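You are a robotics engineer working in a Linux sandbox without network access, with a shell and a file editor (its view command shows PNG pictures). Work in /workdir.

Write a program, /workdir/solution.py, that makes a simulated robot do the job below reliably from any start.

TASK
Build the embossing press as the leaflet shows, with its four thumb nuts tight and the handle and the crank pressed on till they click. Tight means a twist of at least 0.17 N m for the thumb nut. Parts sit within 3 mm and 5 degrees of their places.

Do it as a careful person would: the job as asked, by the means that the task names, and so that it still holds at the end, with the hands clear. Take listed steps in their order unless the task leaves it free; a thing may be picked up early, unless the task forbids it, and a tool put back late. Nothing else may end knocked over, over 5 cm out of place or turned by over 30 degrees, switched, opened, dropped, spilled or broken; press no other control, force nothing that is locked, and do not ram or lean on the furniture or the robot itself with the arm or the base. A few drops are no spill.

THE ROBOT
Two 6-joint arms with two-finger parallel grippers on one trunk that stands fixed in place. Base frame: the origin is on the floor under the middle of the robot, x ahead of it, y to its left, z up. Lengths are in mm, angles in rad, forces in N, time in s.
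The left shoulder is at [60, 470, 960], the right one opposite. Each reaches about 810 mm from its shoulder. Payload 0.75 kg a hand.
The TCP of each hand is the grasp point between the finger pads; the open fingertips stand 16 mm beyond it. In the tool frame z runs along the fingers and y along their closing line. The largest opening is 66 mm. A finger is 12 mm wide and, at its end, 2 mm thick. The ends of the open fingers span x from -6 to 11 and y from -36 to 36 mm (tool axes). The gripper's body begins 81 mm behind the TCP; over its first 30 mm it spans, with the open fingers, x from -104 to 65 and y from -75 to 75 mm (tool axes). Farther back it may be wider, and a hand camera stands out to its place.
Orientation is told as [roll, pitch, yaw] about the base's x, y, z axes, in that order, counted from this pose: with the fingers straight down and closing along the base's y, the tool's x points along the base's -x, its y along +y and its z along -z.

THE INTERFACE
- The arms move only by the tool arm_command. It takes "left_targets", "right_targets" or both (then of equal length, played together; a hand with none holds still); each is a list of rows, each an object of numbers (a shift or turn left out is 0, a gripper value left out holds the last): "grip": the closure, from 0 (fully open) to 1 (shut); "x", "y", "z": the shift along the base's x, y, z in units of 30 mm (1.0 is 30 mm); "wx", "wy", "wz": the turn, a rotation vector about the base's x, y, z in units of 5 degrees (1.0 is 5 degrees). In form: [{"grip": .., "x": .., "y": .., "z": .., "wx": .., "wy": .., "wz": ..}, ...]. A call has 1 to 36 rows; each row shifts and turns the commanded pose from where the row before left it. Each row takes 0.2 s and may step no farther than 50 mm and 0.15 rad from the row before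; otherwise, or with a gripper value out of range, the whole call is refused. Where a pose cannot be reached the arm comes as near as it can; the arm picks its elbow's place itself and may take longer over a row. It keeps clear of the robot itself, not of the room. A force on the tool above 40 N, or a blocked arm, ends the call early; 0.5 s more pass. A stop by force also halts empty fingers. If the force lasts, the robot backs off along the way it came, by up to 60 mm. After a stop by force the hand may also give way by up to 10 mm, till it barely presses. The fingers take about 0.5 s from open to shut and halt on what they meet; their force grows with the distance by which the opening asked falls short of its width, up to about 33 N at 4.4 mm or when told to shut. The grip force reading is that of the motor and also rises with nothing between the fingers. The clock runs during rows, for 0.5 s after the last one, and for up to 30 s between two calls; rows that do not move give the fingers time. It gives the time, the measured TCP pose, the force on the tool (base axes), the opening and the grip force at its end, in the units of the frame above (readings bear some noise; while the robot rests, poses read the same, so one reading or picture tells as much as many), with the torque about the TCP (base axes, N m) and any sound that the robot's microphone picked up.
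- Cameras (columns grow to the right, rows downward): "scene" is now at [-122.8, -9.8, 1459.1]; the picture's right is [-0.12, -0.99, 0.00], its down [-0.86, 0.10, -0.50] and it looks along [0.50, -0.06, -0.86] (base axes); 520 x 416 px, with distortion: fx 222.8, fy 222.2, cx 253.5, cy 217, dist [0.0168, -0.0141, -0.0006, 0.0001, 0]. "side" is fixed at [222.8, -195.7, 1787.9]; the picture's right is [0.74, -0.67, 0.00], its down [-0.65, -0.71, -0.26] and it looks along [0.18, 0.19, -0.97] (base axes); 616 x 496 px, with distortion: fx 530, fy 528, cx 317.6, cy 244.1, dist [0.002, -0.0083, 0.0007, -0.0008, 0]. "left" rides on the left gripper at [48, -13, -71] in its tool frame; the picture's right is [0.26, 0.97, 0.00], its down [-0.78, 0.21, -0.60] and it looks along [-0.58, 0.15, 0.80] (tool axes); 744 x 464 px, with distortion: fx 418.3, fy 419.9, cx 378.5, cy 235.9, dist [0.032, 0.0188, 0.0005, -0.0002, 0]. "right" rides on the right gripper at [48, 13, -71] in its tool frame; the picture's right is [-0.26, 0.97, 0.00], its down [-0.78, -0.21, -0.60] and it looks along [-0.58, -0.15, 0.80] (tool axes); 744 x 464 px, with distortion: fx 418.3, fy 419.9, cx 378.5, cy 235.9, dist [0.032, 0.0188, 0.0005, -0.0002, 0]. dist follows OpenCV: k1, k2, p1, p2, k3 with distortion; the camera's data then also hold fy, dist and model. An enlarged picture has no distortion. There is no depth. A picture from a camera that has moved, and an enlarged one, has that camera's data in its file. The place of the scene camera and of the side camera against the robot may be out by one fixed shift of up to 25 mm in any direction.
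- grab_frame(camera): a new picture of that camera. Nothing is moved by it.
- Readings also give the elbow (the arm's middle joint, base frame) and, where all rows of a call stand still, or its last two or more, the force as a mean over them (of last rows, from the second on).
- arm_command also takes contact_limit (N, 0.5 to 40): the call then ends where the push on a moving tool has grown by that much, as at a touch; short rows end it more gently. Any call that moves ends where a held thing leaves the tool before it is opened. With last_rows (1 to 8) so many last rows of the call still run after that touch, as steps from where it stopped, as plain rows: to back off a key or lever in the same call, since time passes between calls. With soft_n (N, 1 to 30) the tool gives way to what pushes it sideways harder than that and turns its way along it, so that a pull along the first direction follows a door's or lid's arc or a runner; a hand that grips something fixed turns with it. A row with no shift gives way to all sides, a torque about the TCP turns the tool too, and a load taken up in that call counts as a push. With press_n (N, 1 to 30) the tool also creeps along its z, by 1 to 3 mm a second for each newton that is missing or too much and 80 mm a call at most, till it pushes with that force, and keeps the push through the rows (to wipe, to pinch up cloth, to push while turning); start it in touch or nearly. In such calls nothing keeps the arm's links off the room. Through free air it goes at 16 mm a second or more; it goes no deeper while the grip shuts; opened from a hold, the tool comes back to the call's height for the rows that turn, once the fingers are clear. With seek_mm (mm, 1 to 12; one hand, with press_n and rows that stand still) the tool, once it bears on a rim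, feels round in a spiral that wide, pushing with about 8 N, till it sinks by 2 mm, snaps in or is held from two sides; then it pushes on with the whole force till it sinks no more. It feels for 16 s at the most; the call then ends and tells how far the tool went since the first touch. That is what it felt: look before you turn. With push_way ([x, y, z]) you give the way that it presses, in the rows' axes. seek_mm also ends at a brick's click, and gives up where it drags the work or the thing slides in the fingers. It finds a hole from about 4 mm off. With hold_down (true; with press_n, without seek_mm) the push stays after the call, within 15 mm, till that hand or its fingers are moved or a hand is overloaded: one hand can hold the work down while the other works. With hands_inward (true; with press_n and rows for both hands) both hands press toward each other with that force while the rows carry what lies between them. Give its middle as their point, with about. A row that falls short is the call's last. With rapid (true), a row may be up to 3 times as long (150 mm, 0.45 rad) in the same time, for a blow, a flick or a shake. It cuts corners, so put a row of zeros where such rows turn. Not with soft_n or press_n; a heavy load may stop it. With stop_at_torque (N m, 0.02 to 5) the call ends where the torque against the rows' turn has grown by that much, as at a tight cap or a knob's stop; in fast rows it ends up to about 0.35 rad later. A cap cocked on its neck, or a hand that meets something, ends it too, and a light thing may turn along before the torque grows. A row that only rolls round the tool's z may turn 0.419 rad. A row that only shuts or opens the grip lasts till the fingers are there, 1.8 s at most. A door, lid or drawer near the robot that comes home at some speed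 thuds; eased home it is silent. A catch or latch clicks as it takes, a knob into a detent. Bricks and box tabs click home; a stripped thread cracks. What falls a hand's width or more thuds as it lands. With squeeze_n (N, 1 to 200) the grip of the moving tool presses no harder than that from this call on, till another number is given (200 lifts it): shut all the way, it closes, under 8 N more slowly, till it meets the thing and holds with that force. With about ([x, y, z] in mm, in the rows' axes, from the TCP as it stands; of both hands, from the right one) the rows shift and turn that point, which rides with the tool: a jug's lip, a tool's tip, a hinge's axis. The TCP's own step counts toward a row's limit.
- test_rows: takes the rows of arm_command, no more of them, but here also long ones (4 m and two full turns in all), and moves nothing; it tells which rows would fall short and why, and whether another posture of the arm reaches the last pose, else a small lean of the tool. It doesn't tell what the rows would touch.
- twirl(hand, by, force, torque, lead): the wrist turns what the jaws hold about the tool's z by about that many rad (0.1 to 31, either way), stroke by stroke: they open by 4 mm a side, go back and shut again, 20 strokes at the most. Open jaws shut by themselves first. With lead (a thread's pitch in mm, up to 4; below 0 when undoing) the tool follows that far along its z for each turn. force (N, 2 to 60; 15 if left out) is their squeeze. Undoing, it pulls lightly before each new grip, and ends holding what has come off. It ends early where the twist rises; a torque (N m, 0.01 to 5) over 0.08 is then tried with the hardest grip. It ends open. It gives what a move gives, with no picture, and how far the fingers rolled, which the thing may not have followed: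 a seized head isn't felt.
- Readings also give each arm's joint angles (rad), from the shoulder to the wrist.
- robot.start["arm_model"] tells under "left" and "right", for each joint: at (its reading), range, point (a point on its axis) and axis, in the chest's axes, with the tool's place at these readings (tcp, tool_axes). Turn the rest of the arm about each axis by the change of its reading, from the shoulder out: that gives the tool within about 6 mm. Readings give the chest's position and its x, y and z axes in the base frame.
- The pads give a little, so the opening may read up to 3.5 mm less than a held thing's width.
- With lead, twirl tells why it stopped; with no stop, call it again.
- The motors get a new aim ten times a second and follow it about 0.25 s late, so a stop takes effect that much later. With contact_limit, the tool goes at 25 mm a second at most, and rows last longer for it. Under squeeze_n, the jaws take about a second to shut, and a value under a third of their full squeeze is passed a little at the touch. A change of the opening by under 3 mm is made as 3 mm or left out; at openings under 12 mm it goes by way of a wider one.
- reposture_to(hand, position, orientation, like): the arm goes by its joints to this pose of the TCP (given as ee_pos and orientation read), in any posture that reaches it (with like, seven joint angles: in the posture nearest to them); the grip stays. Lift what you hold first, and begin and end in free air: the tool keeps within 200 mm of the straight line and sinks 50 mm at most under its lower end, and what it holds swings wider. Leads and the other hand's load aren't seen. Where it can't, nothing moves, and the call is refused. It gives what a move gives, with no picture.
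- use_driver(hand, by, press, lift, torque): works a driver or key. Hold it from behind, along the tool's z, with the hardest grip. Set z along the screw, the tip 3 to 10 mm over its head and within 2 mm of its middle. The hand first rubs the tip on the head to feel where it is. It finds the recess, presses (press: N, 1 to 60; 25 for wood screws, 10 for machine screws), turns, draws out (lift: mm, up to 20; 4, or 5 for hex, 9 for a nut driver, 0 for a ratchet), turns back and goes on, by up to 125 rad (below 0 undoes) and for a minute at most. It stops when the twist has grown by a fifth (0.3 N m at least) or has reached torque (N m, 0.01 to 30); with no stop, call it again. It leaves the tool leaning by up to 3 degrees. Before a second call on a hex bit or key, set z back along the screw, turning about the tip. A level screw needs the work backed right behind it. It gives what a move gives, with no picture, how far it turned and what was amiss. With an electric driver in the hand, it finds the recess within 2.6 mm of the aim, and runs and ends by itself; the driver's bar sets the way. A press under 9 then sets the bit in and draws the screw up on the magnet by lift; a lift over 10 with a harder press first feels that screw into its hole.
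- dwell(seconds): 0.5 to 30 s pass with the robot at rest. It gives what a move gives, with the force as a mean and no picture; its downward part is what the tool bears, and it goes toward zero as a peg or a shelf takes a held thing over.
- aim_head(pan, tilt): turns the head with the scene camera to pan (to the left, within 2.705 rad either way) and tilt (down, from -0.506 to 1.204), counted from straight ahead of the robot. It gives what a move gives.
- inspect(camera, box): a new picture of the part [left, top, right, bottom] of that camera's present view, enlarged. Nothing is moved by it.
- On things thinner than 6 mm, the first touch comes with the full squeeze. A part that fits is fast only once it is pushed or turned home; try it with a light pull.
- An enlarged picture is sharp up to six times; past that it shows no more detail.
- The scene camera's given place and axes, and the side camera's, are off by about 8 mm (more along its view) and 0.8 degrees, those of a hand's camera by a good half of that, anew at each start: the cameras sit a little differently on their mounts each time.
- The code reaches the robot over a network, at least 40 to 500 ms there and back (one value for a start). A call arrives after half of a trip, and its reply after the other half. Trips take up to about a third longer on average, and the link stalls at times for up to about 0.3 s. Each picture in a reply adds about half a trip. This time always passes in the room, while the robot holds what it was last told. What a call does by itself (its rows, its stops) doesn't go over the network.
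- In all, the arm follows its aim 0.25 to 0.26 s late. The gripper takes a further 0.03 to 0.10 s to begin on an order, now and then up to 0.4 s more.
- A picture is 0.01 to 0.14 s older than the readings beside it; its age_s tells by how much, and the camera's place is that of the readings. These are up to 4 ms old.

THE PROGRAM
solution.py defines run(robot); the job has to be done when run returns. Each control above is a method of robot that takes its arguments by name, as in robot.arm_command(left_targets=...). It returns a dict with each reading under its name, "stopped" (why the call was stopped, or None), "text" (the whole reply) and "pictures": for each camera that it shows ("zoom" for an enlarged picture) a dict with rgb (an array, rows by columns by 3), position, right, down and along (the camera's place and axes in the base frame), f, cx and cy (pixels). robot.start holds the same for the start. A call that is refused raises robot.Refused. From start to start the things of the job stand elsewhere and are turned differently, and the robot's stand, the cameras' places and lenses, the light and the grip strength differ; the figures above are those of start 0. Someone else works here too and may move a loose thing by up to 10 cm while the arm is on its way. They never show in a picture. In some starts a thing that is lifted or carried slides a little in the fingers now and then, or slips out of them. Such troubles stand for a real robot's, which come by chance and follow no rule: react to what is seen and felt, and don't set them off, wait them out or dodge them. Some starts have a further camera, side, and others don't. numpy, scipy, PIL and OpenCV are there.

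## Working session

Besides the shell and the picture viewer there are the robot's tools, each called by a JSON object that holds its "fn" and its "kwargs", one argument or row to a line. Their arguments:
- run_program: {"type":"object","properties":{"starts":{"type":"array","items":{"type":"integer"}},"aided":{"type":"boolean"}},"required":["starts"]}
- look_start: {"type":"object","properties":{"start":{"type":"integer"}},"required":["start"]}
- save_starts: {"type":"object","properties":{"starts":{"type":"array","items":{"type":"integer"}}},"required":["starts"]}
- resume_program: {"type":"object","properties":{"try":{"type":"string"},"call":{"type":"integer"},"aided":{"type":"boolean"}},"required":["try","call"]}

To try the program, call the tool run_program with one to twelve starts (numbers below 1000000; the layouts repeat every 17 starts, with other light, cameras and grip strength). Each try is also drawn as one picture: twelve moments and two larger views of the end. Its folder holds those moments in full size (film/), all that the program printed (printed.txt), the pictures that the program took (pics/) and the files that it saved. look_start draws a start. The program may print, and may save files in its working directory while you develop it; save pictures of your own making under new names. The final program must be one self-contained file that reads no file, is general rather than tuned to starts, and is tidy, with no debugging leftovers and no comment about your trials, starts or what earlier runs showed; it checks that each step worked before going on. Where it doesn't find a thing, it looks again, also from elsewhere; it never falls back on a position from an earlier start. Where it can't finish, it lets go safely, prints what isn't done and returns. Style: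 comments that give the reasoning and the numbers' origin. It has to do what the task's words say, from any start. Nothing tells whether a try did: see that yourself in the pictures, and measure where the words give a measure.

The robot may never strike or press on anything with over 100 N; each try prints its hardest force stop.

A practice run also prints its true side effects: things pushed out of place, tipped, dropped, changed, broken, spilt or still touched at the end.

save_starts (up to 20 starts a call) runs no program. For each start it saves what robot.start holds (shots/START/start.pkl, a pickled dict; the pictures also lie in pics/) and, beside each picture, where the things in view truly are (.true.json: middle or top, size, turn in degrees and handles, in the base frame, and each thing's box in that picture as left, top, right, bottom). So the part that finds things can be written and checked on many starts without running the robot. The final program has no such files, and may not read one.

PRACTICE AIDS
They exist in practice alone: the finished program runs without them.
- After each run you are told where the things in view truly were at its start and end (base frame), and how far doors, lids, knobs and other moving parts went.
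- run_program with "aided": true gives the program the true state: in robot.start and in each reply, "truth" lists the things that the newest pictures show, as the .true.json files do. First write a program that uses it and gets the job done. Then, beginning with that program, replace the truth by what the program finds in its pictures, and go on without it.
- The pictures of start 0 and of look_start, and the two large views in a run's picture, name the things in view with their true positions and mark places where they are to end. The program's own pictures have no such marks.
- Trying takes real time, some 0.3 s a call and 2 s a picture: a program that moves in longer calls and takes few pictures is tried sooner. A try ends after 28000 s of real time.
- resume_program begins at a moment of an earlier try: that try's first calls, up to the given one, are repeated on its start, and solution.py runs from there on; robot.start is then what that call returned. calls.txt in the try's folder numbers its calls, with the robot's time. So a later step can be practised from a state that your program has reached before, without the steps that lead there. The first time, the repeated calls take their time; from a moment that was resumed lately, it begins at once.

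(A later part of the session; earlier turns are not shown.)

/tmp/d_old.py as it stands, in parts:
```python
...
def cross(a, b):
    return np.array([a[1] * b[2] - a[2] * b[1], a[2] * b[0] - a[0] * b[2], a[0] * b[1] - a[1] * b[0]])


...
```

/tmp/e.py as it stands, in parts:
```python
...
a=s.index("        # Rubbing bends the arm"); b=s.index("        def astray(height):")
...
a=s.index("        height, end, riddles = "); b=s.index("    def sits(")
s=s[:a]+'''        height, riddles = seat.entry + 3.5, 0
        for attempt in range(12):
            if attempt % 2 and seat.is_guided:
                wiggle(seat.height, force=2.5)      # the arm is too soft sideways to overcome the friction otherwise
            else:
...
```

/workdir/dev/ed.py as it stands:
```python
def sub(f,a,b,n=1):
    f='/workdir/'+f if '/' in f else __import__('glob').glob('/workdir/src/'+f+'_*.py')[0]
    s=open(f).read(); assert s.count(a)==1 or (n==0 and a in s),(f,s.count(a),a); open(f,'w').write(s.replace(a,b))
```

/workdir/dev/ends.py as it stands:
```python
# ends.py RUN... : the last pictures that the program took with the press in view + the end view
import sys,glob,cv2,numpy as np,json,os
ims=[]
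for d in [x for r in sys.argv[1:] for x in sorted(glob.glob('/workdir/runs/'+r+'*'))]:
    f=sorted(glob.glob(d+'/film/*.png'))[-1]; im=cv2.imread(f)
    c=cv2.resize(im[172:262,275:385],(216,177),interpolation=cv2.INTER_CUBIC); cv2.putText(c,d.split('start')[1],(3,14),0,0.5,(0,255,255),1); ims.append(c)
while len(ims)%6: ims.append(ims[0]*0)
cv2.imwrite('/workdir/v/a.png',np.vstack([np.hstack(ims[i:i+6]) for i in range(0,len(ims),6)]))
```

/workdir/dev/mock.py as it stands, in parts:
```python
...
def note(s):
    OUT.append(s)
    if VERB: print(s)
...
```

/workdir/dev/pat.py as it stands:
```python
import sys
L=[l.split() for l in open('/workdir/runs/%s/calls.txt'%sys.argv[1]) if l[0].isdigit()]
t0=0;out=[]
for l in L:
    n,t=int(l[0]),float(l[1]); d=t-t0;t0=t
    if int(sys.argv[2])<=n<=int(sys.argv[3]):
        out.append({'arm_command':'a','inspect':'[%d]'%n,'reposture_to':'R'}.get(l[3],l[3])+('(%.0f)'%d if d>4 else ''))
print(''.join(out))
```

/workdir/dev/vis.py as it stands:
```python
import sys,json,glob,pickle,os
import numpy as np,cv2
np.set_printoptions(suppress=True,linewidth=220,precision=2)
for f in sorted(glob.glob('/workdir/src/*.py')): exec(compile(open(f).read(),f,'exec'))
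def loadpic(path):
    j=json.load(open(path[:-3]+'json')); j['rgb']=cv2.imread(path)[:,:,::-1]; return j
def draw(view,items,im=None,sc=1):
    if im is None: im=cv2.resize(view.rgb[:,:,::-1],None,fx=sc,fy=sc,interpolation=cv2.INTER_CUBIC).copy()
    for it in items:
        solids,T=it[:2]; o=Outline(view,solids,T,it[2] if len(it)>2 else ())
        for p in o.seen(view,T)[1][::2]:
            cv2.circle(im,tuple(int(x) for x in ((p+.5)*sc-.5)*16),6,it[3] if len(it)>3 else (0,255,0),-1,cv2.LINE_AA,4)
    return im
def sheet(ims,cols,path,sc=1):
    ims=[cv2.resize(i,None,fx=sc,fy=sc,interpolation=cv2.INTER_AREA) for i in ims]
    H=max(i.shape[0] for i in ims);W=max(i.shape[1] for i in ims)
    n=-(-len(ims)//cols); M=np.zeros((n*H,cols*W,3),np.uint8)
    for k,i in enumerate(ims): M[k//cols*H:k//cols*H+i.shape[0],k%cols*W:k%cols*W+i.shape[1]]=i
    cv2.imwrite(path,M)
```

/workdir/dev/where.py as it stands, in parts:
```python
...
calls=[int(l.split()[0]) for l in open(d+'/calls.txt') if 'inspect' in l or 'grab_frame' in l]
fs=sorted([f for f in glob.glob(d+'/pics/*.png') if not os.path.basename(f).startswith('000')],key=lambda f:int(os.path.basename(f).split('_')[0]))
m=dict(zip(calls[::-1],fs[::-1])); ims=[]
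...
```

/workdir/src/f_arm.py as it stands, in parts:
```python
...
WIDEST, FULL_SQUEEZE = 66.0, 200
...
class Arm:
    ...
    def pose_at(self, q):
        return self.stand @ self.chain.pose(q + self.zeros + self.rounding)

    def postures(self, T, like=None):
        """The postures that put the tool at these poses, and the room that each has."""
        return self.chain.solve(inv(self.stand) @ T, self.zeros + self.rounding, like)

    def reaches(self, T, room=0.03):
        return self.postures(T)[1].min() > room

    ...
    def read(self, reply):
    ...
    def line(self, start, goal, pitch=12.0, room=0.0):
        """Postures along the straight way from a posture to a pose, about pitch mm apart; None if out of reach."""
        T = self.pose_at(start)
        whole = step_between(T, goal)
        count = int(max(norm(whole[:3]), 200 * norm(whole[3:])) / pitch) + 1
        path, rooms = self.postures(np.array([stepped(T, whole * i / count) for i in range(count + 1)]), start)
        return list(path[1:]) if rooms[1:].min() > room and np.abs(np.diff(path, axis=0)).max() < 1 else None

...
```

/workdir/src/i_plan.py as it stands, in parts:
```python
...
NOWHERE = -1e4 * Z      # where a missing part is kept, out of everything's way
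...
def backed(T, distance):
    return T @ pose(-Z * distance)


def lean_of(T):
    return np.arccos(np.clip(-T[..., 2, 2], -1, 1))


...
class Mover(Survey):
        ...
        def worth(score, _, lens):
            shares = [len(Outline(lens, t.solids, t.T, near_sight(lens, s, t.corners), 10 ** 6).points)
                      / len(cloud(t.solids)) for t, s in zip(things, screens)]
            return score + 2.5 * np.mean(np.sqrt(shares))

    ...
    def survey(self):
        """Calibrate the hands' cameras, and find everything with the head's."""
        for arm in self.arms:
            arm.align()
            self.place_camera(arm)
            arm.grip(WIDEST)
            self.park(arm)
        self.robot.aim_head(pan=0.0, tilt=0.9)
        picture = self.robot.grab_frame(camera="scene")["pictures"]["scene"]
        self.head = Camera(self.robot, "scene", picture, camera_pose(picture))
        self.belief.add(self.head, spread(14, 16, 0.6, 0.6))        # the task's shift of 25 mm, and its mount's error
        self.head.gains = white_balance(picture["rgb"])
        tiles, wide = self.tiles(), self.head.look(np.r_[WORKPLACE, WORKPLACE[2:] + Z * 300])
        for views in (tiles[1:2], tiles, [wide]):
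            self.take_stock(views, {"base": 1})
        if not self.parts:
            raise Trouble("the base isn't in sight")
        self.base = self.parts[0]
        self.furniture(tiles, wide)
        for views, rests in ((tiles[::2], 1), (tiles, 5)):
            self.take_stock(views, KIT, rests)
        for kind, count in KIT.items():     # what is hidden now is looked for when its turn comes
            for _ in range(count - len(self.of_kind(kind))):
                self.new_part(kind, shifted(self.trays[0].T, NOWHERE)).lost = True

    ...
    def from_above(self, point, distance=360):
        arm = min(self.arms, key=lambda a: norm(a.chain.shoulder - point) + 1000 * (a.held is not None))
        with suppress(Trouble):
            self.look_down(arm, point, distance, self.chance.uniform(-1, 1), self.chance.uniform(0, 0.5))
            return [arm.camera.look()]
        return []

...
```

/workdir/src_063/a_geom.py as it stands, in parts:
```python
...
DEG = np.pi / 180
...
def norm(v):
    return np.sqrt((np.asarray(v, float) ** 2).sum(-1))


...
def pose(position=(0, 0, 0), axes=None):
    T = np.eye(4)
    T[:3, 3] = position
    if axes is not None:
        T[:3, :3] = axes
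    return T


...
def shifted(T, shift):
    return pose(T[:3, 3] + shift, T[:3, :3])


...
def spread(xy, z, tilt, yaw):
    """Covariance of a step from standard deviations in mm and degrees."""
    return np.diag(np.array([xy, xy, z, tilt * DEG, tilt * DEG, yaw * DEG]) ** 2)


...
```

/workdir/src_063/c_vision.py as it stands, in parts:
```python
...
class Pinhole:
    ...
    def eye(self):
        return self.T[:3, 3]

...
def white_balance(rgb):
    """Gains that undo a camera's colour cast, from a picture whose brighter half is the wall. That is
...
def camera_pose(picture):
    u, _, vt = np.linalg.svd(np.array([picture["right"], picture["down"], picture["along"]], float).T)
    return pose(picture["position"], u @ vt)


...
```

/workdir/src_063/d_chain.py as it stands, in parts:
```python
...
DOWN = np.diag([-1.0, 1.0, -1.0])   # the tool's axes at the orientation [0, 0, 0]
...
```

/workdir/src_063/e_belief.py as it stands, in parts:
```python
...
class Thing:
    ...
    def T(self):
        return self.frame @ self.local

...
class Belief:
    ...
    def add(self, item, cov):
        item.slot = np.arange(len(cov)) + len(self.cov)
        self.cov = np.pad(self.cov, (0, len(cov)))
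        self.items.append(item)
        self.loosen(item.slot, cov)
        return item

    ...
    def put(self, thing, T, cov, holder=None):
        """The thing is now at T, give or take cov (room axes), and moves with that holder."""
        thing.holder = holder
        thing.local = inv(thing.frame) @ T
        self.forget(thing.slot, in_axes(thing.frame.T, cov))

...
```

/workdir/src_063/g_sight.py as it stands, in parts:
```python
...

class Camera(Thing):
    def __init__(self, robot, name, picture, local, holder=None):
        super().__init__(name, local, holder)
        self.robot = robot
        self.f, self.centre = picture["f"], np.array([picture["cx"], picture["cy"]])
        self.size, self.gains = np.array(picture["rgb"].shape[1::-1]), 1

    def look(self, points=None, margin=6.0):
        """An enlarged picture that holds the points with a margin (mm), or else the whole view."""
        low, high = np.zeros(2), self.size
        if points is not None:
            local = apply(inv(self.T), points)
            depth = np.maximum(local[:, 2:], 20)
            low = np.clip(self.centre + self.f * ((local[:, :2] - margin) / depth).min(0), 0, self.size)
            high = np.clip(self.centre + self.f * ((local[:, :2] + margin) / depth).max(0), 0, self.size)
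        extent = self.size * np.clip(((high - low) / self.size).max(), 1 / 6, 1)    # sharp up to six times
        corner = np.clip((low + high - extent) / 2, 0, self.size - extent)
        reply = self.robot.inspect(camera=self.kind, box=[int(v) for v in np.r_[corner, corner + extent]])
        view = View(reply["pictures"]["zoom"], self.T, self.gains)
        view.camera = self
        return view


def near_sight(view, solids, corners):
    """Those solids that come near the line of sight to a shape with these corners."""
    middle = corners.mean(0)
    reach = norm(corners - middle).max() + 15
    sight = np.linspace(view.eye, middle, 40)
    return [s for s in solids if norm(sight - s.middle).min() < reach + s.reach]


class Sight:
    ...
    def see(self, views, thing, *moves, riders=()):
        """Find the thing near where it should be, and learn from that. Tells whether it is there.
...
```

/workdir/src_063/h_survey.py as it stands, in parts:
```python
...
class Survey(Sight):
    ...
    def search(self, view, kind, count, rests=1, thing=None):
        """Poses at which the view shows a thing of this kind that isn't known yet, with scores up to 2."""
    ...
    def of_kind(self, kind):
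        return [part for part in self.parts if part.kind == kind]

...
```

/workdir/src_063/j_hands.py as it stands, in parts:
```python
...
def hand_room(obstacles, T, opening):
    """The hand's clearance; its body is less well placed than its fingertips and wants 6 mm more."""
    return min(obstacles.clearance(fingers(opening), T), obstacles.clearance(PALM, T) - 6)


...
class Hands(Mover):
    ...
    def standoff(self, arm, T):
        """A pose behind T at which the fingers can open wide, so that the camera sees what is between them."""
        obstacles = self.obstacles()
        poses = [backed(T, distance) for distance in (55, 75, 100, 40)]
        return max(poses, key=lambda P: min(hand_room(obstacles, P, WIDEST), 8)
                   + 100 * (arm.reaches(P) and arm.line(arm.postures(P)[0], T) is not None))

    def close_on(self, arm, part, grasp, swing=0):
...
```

```bash
cd /workdir; python - <<'E'
exec(open('dev/ed.py').read())
sub('j','''        """A pose behind T at which the fingers can open wide, so that the camera sees what is between them."""
        obstacles = self.obstacles()
        poses = [backed(T, distance) for distance in (55, 75, 100, 40)]
''','''        """A pose behind T at which the fingers can open wide, so that the camera sees what is between them.
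        A hand that lies nearly level may have the robot's deck behind it, and then rises as well."""
        obstacles = self.obstacles()
        poses = [backed(T, distance) for distance in (55, 75, 100, 40)]
        poses += [shifted(poses[-1], 40 * Z)] * int(lean_of(T) > 40 * DEG)
''')
E
sed -i "s#glob.glob('/workdir/src/\*.py')#glob.glob('/workdir/'+os.environ.get('SRC','src')+'/*.py')#" dev/vis.py
cat > /tmp/xs.py <<'E'
_so=Hands.standoff
def standoff(self,arm,T):
    P=_so(self,arm,T); r=hand_room(self.obstacles(),P,WIDEST)
    if norm(np.cross(P[:3,3]-T[:3,3],T[:3,2]))>1: note('RAISED%.0f'%r)
    elif r<2: note('TIGHT%.0f'%r)
    return P
Hands.standoff=standoff
E
(SRC=src_063 X=/tmp/xs.py OMP_NUM_THREADS=1 timeout 560 python dev/mock.py 9 4 8 12 0 13 14 16 > /tmp/old.txt & X=/tmp/xs.py OMP_NUM_THREADS=1 timeout 560 python dev/mock.py 9 4 8 12 0 13 14 16 > /tmp/new.txt; wait); for f in old new; do echo $f; awk '{printf "%s %s %s %s:", $1,$2,$3,$5; for(i=7;i<=NF;i++) if($i ~ /LACK|RAISED|TIGHT|!!|FAILED|Error/) printf " %s",$i; print ""}' /tmp/$f.txt; done
```

```text
old
## 9 40s 1593s: TIGHT1>38(0.8)
## 4 37s 1569s: TIGHT-1 LACK7 LACK7>19(0.4)
## 8 37s 1637s: TIGHT-21
## 12 41s 1566s: LACK6 LACK13 LACK10
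## 0 0s 0s:
File "/workdir/dev/mock.py", line in:
for s in :
~~~~~~~^^   :
File "/workdir/src_063/m_job.py", line in:
self.survey()   :
~~~~~~~~~~~^^   :
File "/workdir/dev/mock.py", line in:
off=np.array([0,0,TABLE-LAY[self.n][0][1][2,3]])   :
~~~^^^^^^^^   :
KeyError: 0  :
   :
## 13 35s 1505s: TIGHT-1 TIGHT0
## 14 43s 1571s: LACK9 TIGHT0>[352. TIGHT-17
## 16 37s 1582s:
new
## 9 46s 1603s: TIGHT1>38(0.8) RAISED16>[382. RAISED19 RAISED19 RAISED19
## 4 41s 1568s: TIGHT-1 LACK7 LACK7>19(0.4) RAISED18>[322. RAISED13 RAISED14
## 8 42s 1650s: RAISED6
## 12 47s 1577s: LACK6 LACK13 LACK9 RAISED15 RAISED16
## 0 0s 0s:
File "/workdir/dev/mock.py", line in:
for s in :
~~~~~~~^^   :
File "/workdir/src/m_job.py", line in:
self.survey()   :
~~~~~~~~~~~^^   :
File "/workdir/dev/mock.py", line in:
off=np.array([0,0,TABLE-LAY[self.n][0][1][2,3]])   :
~~~^^^^^^^^   :
KeyError: 0  :
   :
## 13 37s 1511s: RAISED15>[367. RAISED15 RAISED15
## 14 47s 1581s: LACK9 RAISED8>[352. RAISED9
## 16 40s 1593s: RAISED13 RAISED14
```

```bash
cd /workdir; python - <<'E'
exec(open('dev/ed.py').read())
sub('j','''        obstacles = self.obstacles()
        poses = [backed(T, distance) for distance in (55, 75, 100, 40)]
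        poses += [shifted(poses[-1], 40 * Z)] * int(lean_of(T) > 40 * DEG)
        return max(poses, key=lambda P: min(hand_room(obstacles, P, WIDEST), 8)
                   + 100 * (arm.reaches(P) and arm.line(arm.postures(P)[0], T) is not None))
''','''        def worth(P):
            is_reached = arm.reaches(P) and arm.line(arm.postures(P)[0], T) is not None
            return min(hand_room(obstacles, P, WIDEST), 0 if P is raised else 8) + 100 * is_reached

        obstacles, raised = self.obstacles(), shifted(backed(T, 35), 40 * Z)
        poses = [backed(T, distance) for distance in (55, 75, 100, 40)]
        return max(poses + [raised] * int(lean_of(T) > 40 * DEG), key=worth)
''')
E
(X=/tmp/xs.py OMP_NUM_THREADS=1 timeout 560 python dev/mock.py 1 2 3 5 6 7 10 15 > /tmp/old.txt & X=/tmp/xs.py OMP_NUM_THREADS=1 timeout 560 python dev/mock.py 9 4 8 12 11 13 14 17 > /tmp/new.txt; wait); for f in old new; do grep '^##' /tmp/$f.txt | awk '{printf "%s %s %s %s:", $1,$2,$3,$5; for(i=7;i<=NF;i++) if($i ~ /LACK|RAISED|TIGHT|!!|FAILED|Error/) printf " %s",$i; print ""}'; done
```

```text
## 1 43s 1672s:
## 2 39s 1533s: TIGHT2
## 3 47s 1608s: LACK9 LACK9 RAISED14 RAISED6
## 5 67s 1602s: LACK9 LACK11 TIGHT1 RAISED7
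## 6 43s 1576s:
## 7 42s 1628s: RAISED19 TIGHT0
## 10 47s 1627s: RAISED6
## 15 48s 1586s: LACK38 LACK46 LACK8 TIGHT0>[367.
## 9 45s 1598s: TIGHT1>38(0.8)
## 4 43s 1575s: TIGHT-1 LACK7 LACK7>19(0.4)
## 8 43s 1650s: RAISED6
## 12 46s 1574s: LACK6 LACK13 LACK9
## 11 43s 1724s: !!there !!there FAILED
## 13 38s 1513s: RAISED14 TIGHT0
## 14 46s 1579s: LACK9 TIGHT0>[352. RAISED10
## 17 51s 1639s:
```

```bash
cd /workdir; sed -n '/    def route/,/    def park/p' src/i_plan.py; python dev/build.py; awk 'length>120' solution.py; cp solution.py final_064.py; cp -r src src_064; python -m pyflakes solution.py 2>&1 | head -3
```

```text
    def route(self, arm, goal, opening):
        """The clearest way to the goal, and by how many mm it lacks room: direct if that is free,
        else rising first and coming down at the end, else also drawing in toward the shoulder."""
        movers = fingers(opening) + PALM + (placed(arm.held.solids, arm.held.local) if arm.held else [])
        things, trunk, others = Obstacles(self.scenery(arm.held)), Obstacles(TRUNK), balls(arm.other, arm.other.q)

        def rooms(q):
            """They count one by one: that an end lies close to one is no reason to pass close to another."""
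            T = arm.pose_at(q)
            return np.array([things.clearance(movers, T), trunk.clearance(movers, T), apart(balls(arm, q), others)])

        last = arm.postures(goal)[0]
        ends = [(arm.T[:3, 3], rooms(arm.q) - 1.5), (goal[:3, 3], rooms(last) - 1.5)]
        low, high = sorted((arm.T[2, 3], goal[2, 3]))
        best = (np.inf, None)

        def wanted(q):
            """A moving arm trails and cuts corners, so it wants 18 mm of room except near the two ends."""
            place = arm.pose_at(q)[:3, 3]
            return np.min([slack + 0.15 * norm(place - end) for end, slack in ends], axis=0, initial=18)

        def lacks(path):
            """Close to things, a finger could pass through one between two postures; so it is checked there too."""
            was_close = True
            for before, q in zip([arm.q, *path], path):
                here = rooms(q)
                yield (wanted(q) - here).max()
                if was_close or here[0] < 20:
                    yield from ((wanted(mid) - rooms(mid)).max() for mid in np.linspace(before, q, 4)[1:-1])
                was_close = here[0] < 20

        def way_out(q, height, pull):
            T, path = arm.pose_at(q), [q]
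            over = within_reach(arm, shifted(T, Z * (height - T[2, 3]))) if T[2, 3] < height else T
            inner = within_reach(arm, shifted(over, pull * inward(arm, over)))
            for start, end in ((T, over), (over, inner)):       # through a straight wrist, only the joints' way leads
                if norm(start[:3, 3] - end[:3, 3]) > 1 and arm.reaches(end, 0):
                    path += arm.line(path[-1], end, pitch=22) or sweep(arm, path[-1], arm.postures(end)[0])
            return path

        for pull, height in itertools.product((0, 120, 240), (low, high + 25, high + 70, high + 120, high + 190)):
            up, down = way_out(arm.q, height, pull), way_out(last, height, pull)
            path = up[1:-1] + sweep(arm, up[-1], down[-1]) + down[::-1]
            for lack in itertools.accumulate(lacks(path), max, initial=0):
                if lack >= best[0]:
                    break
            else:
                best = (lack, path)
            if lack == 0:
                break
        return best

    def travel(self, arm, goal, opening=None):
        """Bring the tool to a pose through free air; the other arm makes way if need be."""
        if not arm.reaches(goal, 0.0):
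            raise NoWay(f"the {arm.name} arm doesn't reach")
        other, widest = arm.other, max(arm.opening, opening or 0)
        if apart(balls(arm, arm.postures(goal)[0]), balls(other, other.q)) < 15:
            self.park(other)
        lack, path = self.route(arm, goal, widest)
        if lack > 6 and not other.busy and self.base is not None:
            arm.busy, was_busy = True, arm.busy
            with suppress(NoWay):
                self.park(other)
            arm.busy = was_busy
            lack, path = self.route(arm, goal, widest)
        if lack > 13:
            raise NoWay(f"the {arm.name} arm has no free way")
        arm.follow(path, opening)
        if not arm.aligned:
            arm.align()

    def park(self, arm):
2802 lines
python3.13: No module named pyflakes
```

{"fn": "run_program", "kwargs": {
  "starts": [111,76,113,67,71,83]
}}

```text
start 111: the program ran to its end; ended at 1526 s after 870 calls; force stops 0; side effects: none; picture: runs/064_start111/film.png
truly, at the start (base frame, mm): press base middle [476.0, -101.0, 795.0], turned -95.0 degrees; side frame middle [553.0, 292.0, 782.0], turned -90.0 degrees; side frame middle [553.0, 234.0, 782.0], turned -90.0 degrees; bronze bearing block middle [455.0, 288.0, 760.0], turned -7.0 degrees; bronze bearing block middle [467.0, 231.0, 760.0], turned -90.0 degrees; bronze bearing block middle [467.0, 169.0, 760.0], turned -90.0 degrees; bronze bearing block middle [415.0, 38.0, 754.0], turned -93.0 degrees; pressure pad middle [401.0, 293.0, 751.0], turned -90.0 degrees; pressure pad middle [401.0, 231.0, 751.0], turned -90.0 degrees; plain steel roller middle [576.0, -385.0, 762.0], turned 0.0 degrees; ribbed brass roller middle [520.0, -376.0, 762.0], turned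 0.0 degrees; feed plate middle [317.0, -328.0, 764.0], turned 1.0 degrees; feed plate middle [347.0, -442.0, 766.0], turned -90.0 degrees; gear guard middle [553.0, 170.0, 784.0], turned -90.0 degrees; top bridge middle [441.0, -380.0, 759.0], turned -90.0 degrees; thumb nut middle [339.0, 293.0, 753.0], turned -90.0 degrees
truly, at the end (base frame, mm): press base middle [374.0, -52.0, 795.0], turned -114.0 degrees; side frame middle [344.0, -122.0, 792.0], turned -114.0 degrees; side frame middle [397.0, 1.0, 792.0], turned -114.0 degrees; bronze bearing block middle [397.0, 1.0, 776.0], turned 66.0 degrees; bronze bearing block middle [397.0, 1.0, 804.0], turned -114.0 degrees; bronze bearing block middle [345.0, -122.0, 776.0], turned -114.0 degrees; bronze bearing block middle [258.0, 366.0, 757.0], turned -99.0 degrees; pressure pad middle [401.0, 293.0, 751.0], turned -90.0 degrees; pressure pad middle [401.0, 231.0, 751.0], turned -90.0 degrees; plain steel roller middle [369.0, -66.0, 784.0], turned -23.0 degrees; ribbed brass roller middle [516.0, -376.0, 762.0], turned 0.0 degrees; feed plate middle [313.0, -327.0, 764.0], turned 1.0 degrees; feed plate middle [342.0, -442.0, 766.0], turned -90.0 degrees; gear guard middle [553.0, 170.0, 784.0], turned -90.0 degrees; top bridge middle [437.0, -380.0, 759.0], turned -90.0 degrees; thumb nut middle [339.0, 293.0, 753.0], turned -90.0 degrees
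Next: the base.
Next: the side frames.
Next: the steel roller with its blocks.
Next: the brass roller with its blocks.
Setback: the left arm doesn't reach.
Setback: the block has turned in the fingers or left them.
Setback: the block is nowhere to be seen.
Setback: the block is nowhere to be seen.
Setback: the block is nowhere to be seen.
Setback: the block is nowhere to be seen.
Setback: the block is nowhere to be seen.
Setback: the block is nowhere to be seen.
Setback: the block is nowhere to be seen.
Setback: the block is nowhere to be seen.
Setback: the block is nowhere to be seen.
Setback: the block is nowhere to be seen.
Setback: the block is nowhere to be seen.
Setback: the block is nowhere to be seen.
Setback: the block is nowhere to be seen.
Not done: the brass roller with its blocks and all that follows in the leaflet, because the block is nowhere to be seen.

start 76: the program ran to its end; ended at 2359 s after 1589 calls; force stops 0; side effects: none; picture: runs/064_start76/film.png
truly, at the start (base frame, mm): press base middle [480.0, -20.0, 795.0], turned -90.0 degrees; side frame middle [553.0, 342.0, 782.0], turned -90.0 degrees; side frame middle [553.0, 284.0, 782.0], turned -90.0 degrees; bronze bearing block middle [451.0, 353.0, 760.0], turned -33.0 degrees; bronze bearing block middle [457.0, 298.0, 760.0], turned 160.0 degrees; bronze bearing block middle [467.0, 219.0, 760.0], turned -90.0 degrees; bronze bearing block middle [375.0, 19.0, 754.0], turned 99.0 degrees; pressure pad middle [401.0, 343.0, 751.0], turned -90.0 degrees; pressure pad middle [401.0, 281.0, 751.0], turned -90.0 degrees; plain steel roller middle [577.0, -345.0, 762.0], turned -1.0 degrees; ribbed brass roller middle [521.0, -334.0, 762.0], turned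 -1.0 degrees; feed plate middle [349.0, -273.0, 766.0], turned -91.0 degrees; feed plate middle [282.0, -414.0, 760.0], turned 77.0 degrees; gear guard middle [553.0, 220.0, 784.0], turned -90.0 degrees; top bridge middle [442.0, -337.0, 759.0], turned -91.0 degrees; thumb nut middle [339.0, 343.0, 753.0], turned -90.0 degrees
truly, at the end (base frame, mm): press base middle [385.0, -24.0, 795.0], turned -117.0 degrees; side frame middle [411.0, 27.0, 792.0], turned 63.0 degrees; side frame middle [351.0, -91.0, 792.0], turned -117.0 degrees; bronze bearing block middle [411.0, 28.0, 804.0], turned -117.0 degrees; bronze bearing block middle [350.0, -91.0, 804.0], turned 63.0 degrees; bronze bearing block middle [351.0, -92.0, 776.0], turned -117.0 degrees; bronze bearing block middle [412.0, 28.0, 776.0], turned -117.0 degrees; pressure pad middle [411.0, 28.0, 823.0], turned -117.0 degrees; pressure pad middle [351.0, -92.0, 823.0], turned 63.0 degrees; plain steel roller middle [380.0, -35.0, 784.0], turned -27.0 degrees; ribbed brass roller middle [382.0, -29.0, 812.0], turned -27.0 degrees; feed plate middle [347.0, -14.0, 776.0], turned -117.0 degrees; feed plate middle [416.0, -50.0, 776.0], turned 63.0 degrees; gear guard middle [421.0, 46.0, 794.0], turned -117.0 degrees; top bridge middle [381.0, -32.0, 833.0], turned 63.0 degrees; thumb nut middle [328.0, -79.0, 844.0], turned -78.0 degrees
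Next: the base.
Setback: the handle lies otherwise than it seemed.
Next: the side frames.
Next: the steel roller with its blocks.
Next: the brass roller with its blocks.
Next: the pads.
Next: the guard and the feed plates.
Next: the bridge.
Next: the thumb nuts.
Next: the crank.
Next: the handle.
The press is built.

start 113: the program ran to its end; ended at 4941 s after 2904 calls; force stops 0; side effects: none; picture: runs/064_start113/film.png
truly, at the start (base frame, mm): press base middle [502.0, -18.0, 795.0], turned 122.0 degrees; side frame middle [653.0, 342.0, 782.0], turned -90.0 degrees; side frame middle [653.0, 284.0, 782.0], turned -90.0 degrees; bronze bearing block middle [567.0, 343.0, 760.0], turned -90.0 degrees; bronze bearing block middle [543.0, 283.0, 760.0], turned 2.0 degrees; bronze bearing block middle [567.0, 219.0, 760.0], turned -90.0 degrees; bronze bearing block middle [578.0, 166.0, 760.0], turned -57.0 degrees; pressure pad middle [501.0, 343.0, 751.0], turned -90.0 degrees; pressure pad middle [501.0, 281.0, 751.0], turned -90.0 degrees; plain steel roller middle [676.0, -335.0, 762.0], turned 0.0 degrees; ribbed brass roller middle [620.0, -326.0, 762.0], turned 0.0 degrees; feed plate middle [406.0, -273.0, 764.0], turned 28.0 degrees; feed plate middle [440.0, -475.0, 760.0], turned -4.0 degrees; gear guard middle [653.0, 220.0, 784.0], turned -90.0 degrees; top bridge middle [541.0, -330.0, 759.0], turned -90.0 degrees; thumb nut middle [439.0, 343.0, 753.0], turned -90.0 degrees
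truly, at the end (base frame, mm): press base middle [445.0, 3.0, 795.0], turned -135.0 degrees; side frame middle [486.0, 44.0, 792.0], turned -135.0 degrees; side frame middle [392.0, -50.0, 792.0], turned -135.0 degrees; bronze bearing block middle [486.0, 44.0, 804.0], turned -135.0 degrees; bronze bearing block middle [392.0, -50.0, 776.0], turned 45.0 degrees; bronze bearing block middle [486.0, 44.0, 776.0], turned -135.0 degrees; bronze bearing block middle [391.0, -50.0, 804.0], turned -135.0 degrees; pressure pad middle [486.0, 44.0, 823.0], turned -135.0 degrees; pressure pad middle [391.0, -50.0, 823.0], turned -135.0 degrees; plain steel roller middle [436.0, -6.0, 784.0], turned 135.0 degrees; ribbed brass roller middle [441.0, 0.0, 812.0], turned -45.0 degrees; feed plate middle [411.0, 25.0, 776.0], turned -135.0 degrees; feed plate middle [466.0, -30.0, 776.0], turned -135.0 degrees; gear guard middle [501.0, 59.0, 794.0], turned -135.0 degrees; top bridge middle [440.0, -3.0, 833.0], turned -135.0 degrees; thumb nut middle [467.0, 62.0, 844.0], turned 114.0 degrees
Next: the base.
Next: the side frames.
Next: the steel roller with its blocks.
Setback: the block isn't where it should be.
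Next: the brass roller with its blocks.
Next: the pads.
Next: the guard and the feed plates.
Setback: the guard doesn't go in.
Setback: the guard doesn't go in.
Setback: the guard doesn't go in.
Setback: the guard doesn't go in.
Setback: the feed plate has slid in the fingers.
Setback: stopped in row 5 (right hand): the held thing left the tool; the commanded pose is now the measured one.
Setback: the fingers missed the feed plate.
Setback: stopped in row 15 (right hand): the held thing left the tool; the commanded pose is now the measured one.
Next: the bridge.
Next: the thumb nuts.
Setback: stopped in row 22 (right hand): the held thing left the tool; the commanded pose is now the measured one.
Next: the crank.
Setback: there is no way to take the crank.
Setback: the right arm doesn't reach.
Next: the handle.
Setback: there is no way to take the handle.
Setback: there is no way to take the handle.
Setback: there is no way to take the handle.
The press is built.

start 67: the program ran to its end; ended at 2274 s after 1443 calls; force stops 0; side effects: none; picture: runs/064_start67/film.png
truly, at the start (base frame, mm): press base middle [433.0, -138.0, 795.0], turned 29.0 degrees; side frame middle [555.0, 242.0, 782.0], turned -89.0 degrees; side frame middle [556.0, 184.0, 782.0], turned -89.0 degrees; bronze bearing block middle [454.0, 245.0, 760.0], turned 39.0 degrees; bronze bearing block middle [470.0, 179.0, 760.0], turned -89.0 degrees; bronze bearing block middle [471.0, 117.0, 760.0], turned -89.0 degrees; bronze bearing block middle [473.0, 55.0, 760.0], turned -89.0 degrees; pressure pad middle [403.0, 239.0, 751.0], turned -89.0 degrees; pressure pad middle [404.0, 177.0, 751.0], turned -89.0 degrees; plain steel roller middle [575.0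, -429.0, 762.0], turned -3.0 degrees; ribbed brass roller middle [520.0, -417.0, 762.0], turned -3.0 degrees; feed plate middle [313.0, -353.0, 764.0], turned 47.0 degrees; feed plate middle [335.0, -535.0, 764.0], turned -53.0 degrees; gear guard middle [557.0, 119.0, 784.0], turned -89.0 degrees; top bridge middle [440.0, -417.0, 759.0], turned -93.0 degrees; thumb nut middle [341.0, 238.0, 753.0], turned -89.0 degrees
truly, at the end (base frame, mm): press base middle [401.0, -98.0, 795.0], turned -123.0 degrees; side frame middle [359.0, -161.0, 792.0], turned -123.0 degrees; side frame middle [432.0, -50.0, 792.0], turned -123.0 degrees; bronze bearing block middle [359.0, -161.0, 804.0], turned 57.0 degrees; bronze bearing block middle [432.0, -49.0, 804.0], turned -123.0 degrees; bronze bearing block middle [433.0, -50.0, 776.0], turned -123.0 degrees; bronze bearing block middle [359.0, -162.0, 776.0], turned -123.0 degrees; pressure pad middle [433.0, -50.0, 823.0], turned -123.0 degrees; pressure pad middle [359.0, -161.0, 823.0], turned -124.0 degrees; plain steel roller middle [394.0, -109.0, 784.0], turned -33.0 degrees; ribbed brass roller middle [399.0, -100.0, 812.0], turned -33.0 degrees; feed plate middle [364.0, -84.0, 776.0], turned 57.0 degrees; feed plate middle [429.0, -127.0, 776.0], turned -124.0 degrees; gear guard middle [445.0, -33.0, 794.0], turned -123.0 degrees; top bridge middle [395.0, -106.0, 833.0], turned 57.0 degrees; thumb nut middle [381.0, -175.0, 844.0], turned -34.0 degrees
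Next: the base.
Next: the side frames.
Next: the steel roller with its blocks.
Next: the brass roller with its blocks.
Next: the pads.
Next: the guard and the feed plates.
Next: the bridge.
Next: the thumb nuts.
Next: the crank.
Next: the handle.
The press is built.

start 71: the program ran to its end; ended at 2417 s after 1471 calls; force stops 0; side effects: none; picture: runs/064_start71/film.png
truly, at the start (base frame, mm): press base middle [468.0, -57.0, 795.0], turned -83.0 degrees; side frame middle [547.0, 339.0, 782.0], turned -89.0 degrees; side frame middle [549.0, 281.0, 782.0], turned -89.0 degrees; bronze bearing block middle [461.0, 338.0, 760.0], turned -89.0 degrees; bronze bearing block middle [463.0, 276.0, 760.0], turned -89.0 degrees; bronze bearing block middle [473.0, 227.0, 760.0], turned 93.0 degrees; bronze bearing block middle [375.0, 86.0, 754.0], turned 44.0 degrees; pressure pad middle [395.0, 337.0, 751.0], turned -89.0 degrees; pressure pad middle [397.0, 275.0, 751.0], turned -89.0 degrees; plain steel roller middle [577.0, -330.0, 762.0], turned -1.0 degrees; ribbed brass roller middle [521.0, -319.0, 762.0], turned -1.0 degrees; feed plate middle [349.0, -257.0, 766.0], turned -91.0 degrees; feed plate middle [337.0, -453.0, 764.0], turned -57.0 degrees; gear guard middle [550.0, 216.0, 784.0], turned -89.0 degrees; top bridge middle [442.0, -322.0, 759.0], turned -91.0 degrees; thumb nut middle [333.0, 336.0, 753.0], turned -89.0 degrees
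truly, at the end (base frame, mm): press base middle [353.0, -5.0, 795.0], turned -116.0 degrees; side frame middle [378.0, 47.0, 792.0], turned 64.0 degrees; side frame middle [320.0, -73.0, 792.0], turned -116.0 degrees; bronze bearing block middle [377.0, 48.0, 804.0], turned 64.0 degrees; bronze bearing block middle [320.0, -73.0, 776.0], turned 64.0 degrees; bronze bearing block middle [378.0, 48.0, 776.0], turned -116.0 degrees; bronze bearing block middle [319.0, -73.0, 804.0], turned 64.0 degrees; pressure pad middle [377.0, 48.0, 823.0], turned 64.0 degrees; pressure pad middle [320.0, -72.0, 823.0], turned -116.0 degrees; plain steel roller middle [347.0, -16.0, 784.0], turned -26.0 degrees; ribbed brass roller middle [350.0, -8.0, 812.0], turned -26.0 degrees; feed plate middle [313.0, 4.0, 776.0], turned -116.0 degrees; feed plate middle [384.0, -30.0, 776.0], turned -115.0 degrees; gear guard middle [387.0, 66.0, 794.0], turned -115.0 degrees; top bridge middle [348.0, -13.0, 833.0], turned 64.0 degrees; thumb nut middle [344.0, -84.0, 844.0], turned -78.0 degrees
Next: the base.
Next: the side frames.
Next: the steel roller with its blocks.
Next: the brass roller with its blocks.
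Next: the pads.
Next: the guard and the feed plates.
Next: the bridge.
Next: the thumb nuts.
Next: the crank.
Next: the handle.
The press is built.

start 83: the program ran to its end; ended at 3104 s after 1730 calls; force stops 0; side effects: none; picture: runs/064_start83/film.png
truly, at the start (base frame, mm): press base middle [431.0, -12.0, 795.0], turned 76.0 degrees; side frame middle [545.0, 347.0, 782.0], turned -91.0 degrees; side frame middle [544.0, 289.0, 782.0], turned -91.0 degrees; bronze bearing block middle [459.0, 349.0, 760.0], turned -91.0 degrees; bronze bearing block middle [458.0, 287.0, 760.0], turned -91.0 degrees; bronze bearing block middle [457.0, 225.0, 760.0], turned -91.0 degrees; bronze bearing block middle [456.0, 163.0, 760.0], turned -91.0 degrees; pressure pad middle [393.0, 350.0, 751.0], turned -91.0 degrees; pressure pad middle [392.0, 288.0, 751.0], turned -91.0 degrees; plain steel roller middle [561.0, -305.0, 762.0], turned -1.0 degrees; ribbed brass roller middle [505.0, -294.0, 762.0], turned -1.0 degrees; feed plate middle [342.0, -301.0, 766.0], turned -89.0 degrees; feed plate middle [343.0, -424.0, 764.0], turned 17.0 degrees; gear guard middle [543.0, 225.0, 784.0], turned -91.0 degrees; top bridge middle [425.0, -296.0, 759.0], turned -91.0 degrees; thumb nut middle [331.0, 351.0, 753.0], turned -91.0 degrees
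truly, at the end (base frame, mm): press base middle [426.0, 1.0, 795.0], turned -124.0 degrees; side frame middle [383.0, -61.0, 792.0], turned 56.0 degrees; side frame middle [457.0, 49.0, 792.0], turned -124.0 degrees; bronze bearing block middle [382.0, -61.0, 804.0], turned 56.0 degrees; bronze bearing block middle [383.0, -61.0, 776.0], turned -124.0 degrees; bronze bearing block middle [458.0, 50.0, 776.0], turned -124.0 degrees; bronze bearing block middle [458.0, 50.0, 804.0], turned 56.0 degrees; pressure pad middle [383.0, -60.0, 823.0], turned 56.0 degrees; pressure pad middle [458.0, 50.0, 823.0], turned 56.0 degrees; plain steel roller middle [418.0, -9.0, 784.0], turned -34.0 degrees; ribbed brass roller middle [423.0, -1.0, 812.0], turned 146.0 degrees; feed plate middle [453.0, -28.0, 776.0], turned -124.0 degrees; feed plate middle [388.0, 16.0, 776.0], turned 56.0 degrees; gear guard middle [470.0, 66.0, 794.0], turned -124.0 degrees; top bridge middle [420.0, -6.0, 833.0], turned -124.0 degrees; thumb nut middle [362.0, -46.0, 844.0], turned -89.0 degrees
Next: the base.
Next: the side frames.
Next: the steel roller with its blocks.
Next: the brass roller with its blocks.
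Next: the pads.
Next: the guard and the feed plates.
Setback: the right arm doesn't reach.
Next: the bridge.
Next: the thumb nuts.
Setback: the fingers missed the nut.
Setback: the nut isn't where it should be.
Next: the crank.
Setback: the right arm doesn't reach.
Next: the handle.
Setback: the left arm doesn't reach.
Setback: the fingers missed the handle.
The press is built.
```

```bash
cd /workdir; cmp solution.py final_064.py && echo same; python dev/pat.py 064_start111 380 560; python dev/ends.py 064; cp v/a.png v/b.png; python dev/where.py 064_start111 430 600 258 366 757
```

```text
same
[380][381][382]a(5)[384]a[386]a[388]a[390]a[392]a[394]aa[397][398][399][400]a(5)[402]a[404]a[406]a[408]a[410]a[412]aaaa[417][418][419][420][421]a(5)[423]a[425]a[427]a[429]a[431]aa[434][435][436][437]a(6)[439]a(4)[441]a[443]a[445]aaaa[450][451][452][453][454]a(6)[456]a[458]a[460]a[462]a(5)[464]a(6)[466]aa[469][470][471][472]a(5)[474]a[476]a[478]a[480]a(5)[482]aaaa[487][488][489][490][491]a(4)[493]a[495]a[497]a(5)[499]a[501]aa[504][505][506][507]a(4)[509]a[511]a[513]a[515]aaaa[520][521][522][523][524]a(6)[526]a(4)[528]a(5)[530]a(5)[532]a[534]aa[537][538][539][540]a[542]a(5)[544]a[546]a(6)[548]a(4)[550]aaaa[555][556][557][558][559]a(5)
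13
```

View /workdir/v/a.png

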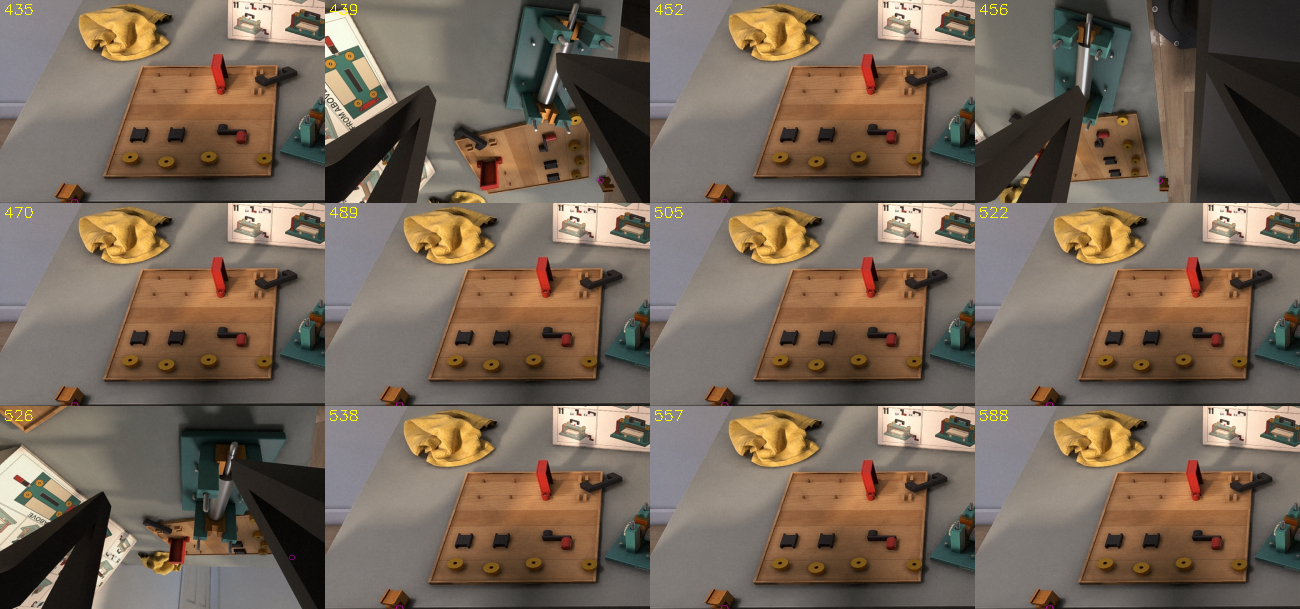

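View /workdir/v/b.png

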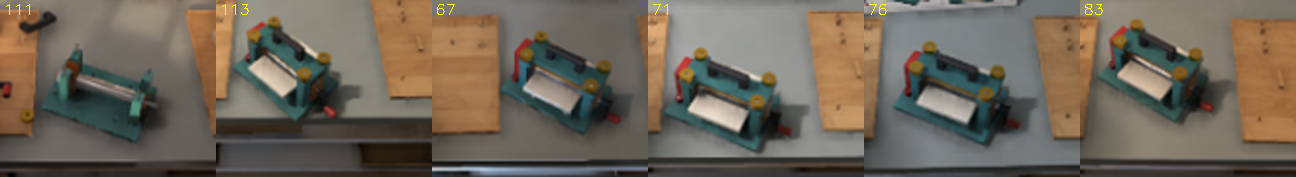

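```bash
cd /workdir; sed -n '/^class Camera/,/^def near_sight/p' src/g_sight.py; sed -n '/^class View/,/def /p' src/c_vision.py | head -5; cat > /tmp/x111.py <<'E'
d='/workdir/runs/064_start111'
calls=[int(l.split()[0]) for l in open(d+'/calls.txt') if 'inspect' in l or 'grab_frame' in l]
fs=sorted([f for f in glob.glob(d+'/pics/*.png') if not os.path.basename(f).startswith('000')],key=lambda f:int(os.path.basename(f).split('_')[0]))
M=dict(zip(calls[::-1],fs[::-1]))
import textwrap
S_=open('/workdir/src/g_sight.py').read(); exec(S_[S_.index('class Camera'):S_.index('def near_sight')].replace('class Camera','class Cam2'))
def calibrate(self):
    sc=loadpic([f for f in fs if 'scene' in f][0])
    for p in self.of_kind('block')+self.of_kind('frame'): self.belief.put(p,pose(NOWHERE),np.eye(6))
    for shift in (0,60):
        class R:
            def inspect(s,**k):
                j=loadpic(M[435]); j['rgb']=np.ascontiguousarray(np.r_[j['rgb'][shift:],np.repeat(j['rgb'][-1:,-5:-4],shift,0).repeat(j['rgb'].shape[1],1)]); j['cy']-=shift
                cv2.imwrite('/workdir/v/a.png',j['rgb'][-220:,:420,::-1]); return {'pictures':{'zoom':j}}
        self.head=Cam2(R(),'scene',sc,camera_pose(sc)); self.belief.add(self.head,spread(6,6,.3,.3)); self.head.gains=white_balance(sc['rgb'])
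        v=self.head.look(); print(self.see([v],self.trays[0])); t=time.time()
        print(shift,[('%.2f'%s,T[:3,3],T[2,:3]) for s,T,_ in self.search(v,'block',1,5,self.of_kind('block')[0])],time.time()-t)
    sys.exit()
Mover.calibrate=calibrate
E
OMP_NUM_THREADS=1 X=/tmp/x111.py timeout 100 python dev/mock.py 9 | tail
```

```text
class Camera(Thing):
    def __init__(self, robot, name, picture, local, holder=None):
        super().__init__(name, local, holder)
        self.robot = robot
        self.f, self.centre = picture["f"], np.array([picture["cx"], picture["cy"]])
        self.size, self.gains = np.array(picture["rgb"].shape[1::-1]), 1

    def look(self, points=None, margin=6.0):
        """An enlarged picture that holds the points with a margin (mm), or else the whole view."""
        low, high = np.zeros(2), self.size
        if points is not None:
            local = apply(inv(self.T), points)
            depth = np.maximum(local[:, 2:], 20)
            low = np.clip(self.centre + self.f * ((local[:, :2] - margin) / depth).min(0), 0, self.size)
            high = np.clip(self.centre + self.f * ((local[:, :2] + margin) / depth).max(0), 0, self.size)
        extent = self.size * np.clip(((high - low) / self.size).max(), 1 / 6, 1)    # sharp up to six times
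        corner = np.clip((low + high - extent) / 2, 0, self.size - extent)
        reply = self.robot.inspect(camera=self.kind, box=[int(v) for v in np.r_[corner, corner + extent]])
        view = View(reply["pictures"]["zoom"], self.T, self.gains)
        view.camera = self
        return view


def near_sight(view, solids, corners):
class View(Pinhole):
    """An enlarged (so undistorted) picture, with the camera's pose as far as it is known."""

    def __init__(self, picture, T, gains=1):
True
0 [('1.39', array([288., 375., 760.]), array([-0.,  1., -0.])), ('1.39', array([288., 375., 760.]), array([-0.,  1., -0.])), ('1.40', array([288., 375., 760.]), array([-0.,  1., -0.]))] 0.8759133815765381
True
60 [('1.37', array([289., 377., 757.]), array([-0.,  1., -0.])), ('1.37', array([289., 377., 757.]), array([-0.,  1., -0.]))] 0.8001277446746826
```

View /workdir/v/a.png

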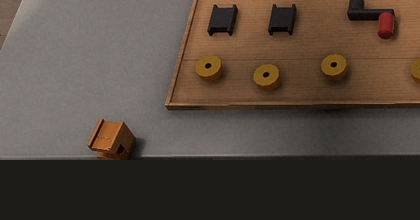

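```bash
cd /workdir; cat > /tmp/x111b.py <<'E'
def calibrate(self):
    for y in (560,460,366,250,100,-100,-250,-366,-470,-560):
        row=[]
        for x in (240,260,300,350,450,600,750):
            n=0
            for k in range(3):
                for a in self.arms: a.q=a.postures(pose((315,a.side*400,1080),DOWN))[0]; a.T=a.pose_at(a.q)
                n+=len(self.from_above(np.array([x,y,757.]),280))
            row.append(n)
        print(y,row)
    sys.exit()
Mover.calibrate=calibrate
E
OMP_NUM_THREADS=1 X=/tmp/x111b.py timeout 100 python dev/mock.py 9 | tail -12
```

```text
560 [1, 0, 1, 2, 3, 3, 3]
460 [0, 0, 0, 1, 3, 3, 3]
366 [0, 0, 0, 0, 3, 3, 3]
250 [0, 0, 0, 0, 3, 3, 3]
100 [1, 0, 3, 3, 3, 3, 3]
-100 [2, 2, 3, 3, 3, 2, 3]
-250 [0, 0, 0, 0, 3, 3, 3]
-366 [0, 0, 0, 0, 3, 3, 3]
-470 [0, 0, 0, 2, 3, 3, 3]
-560 [0, 0, 1, 2, 0, 2, 3]
```

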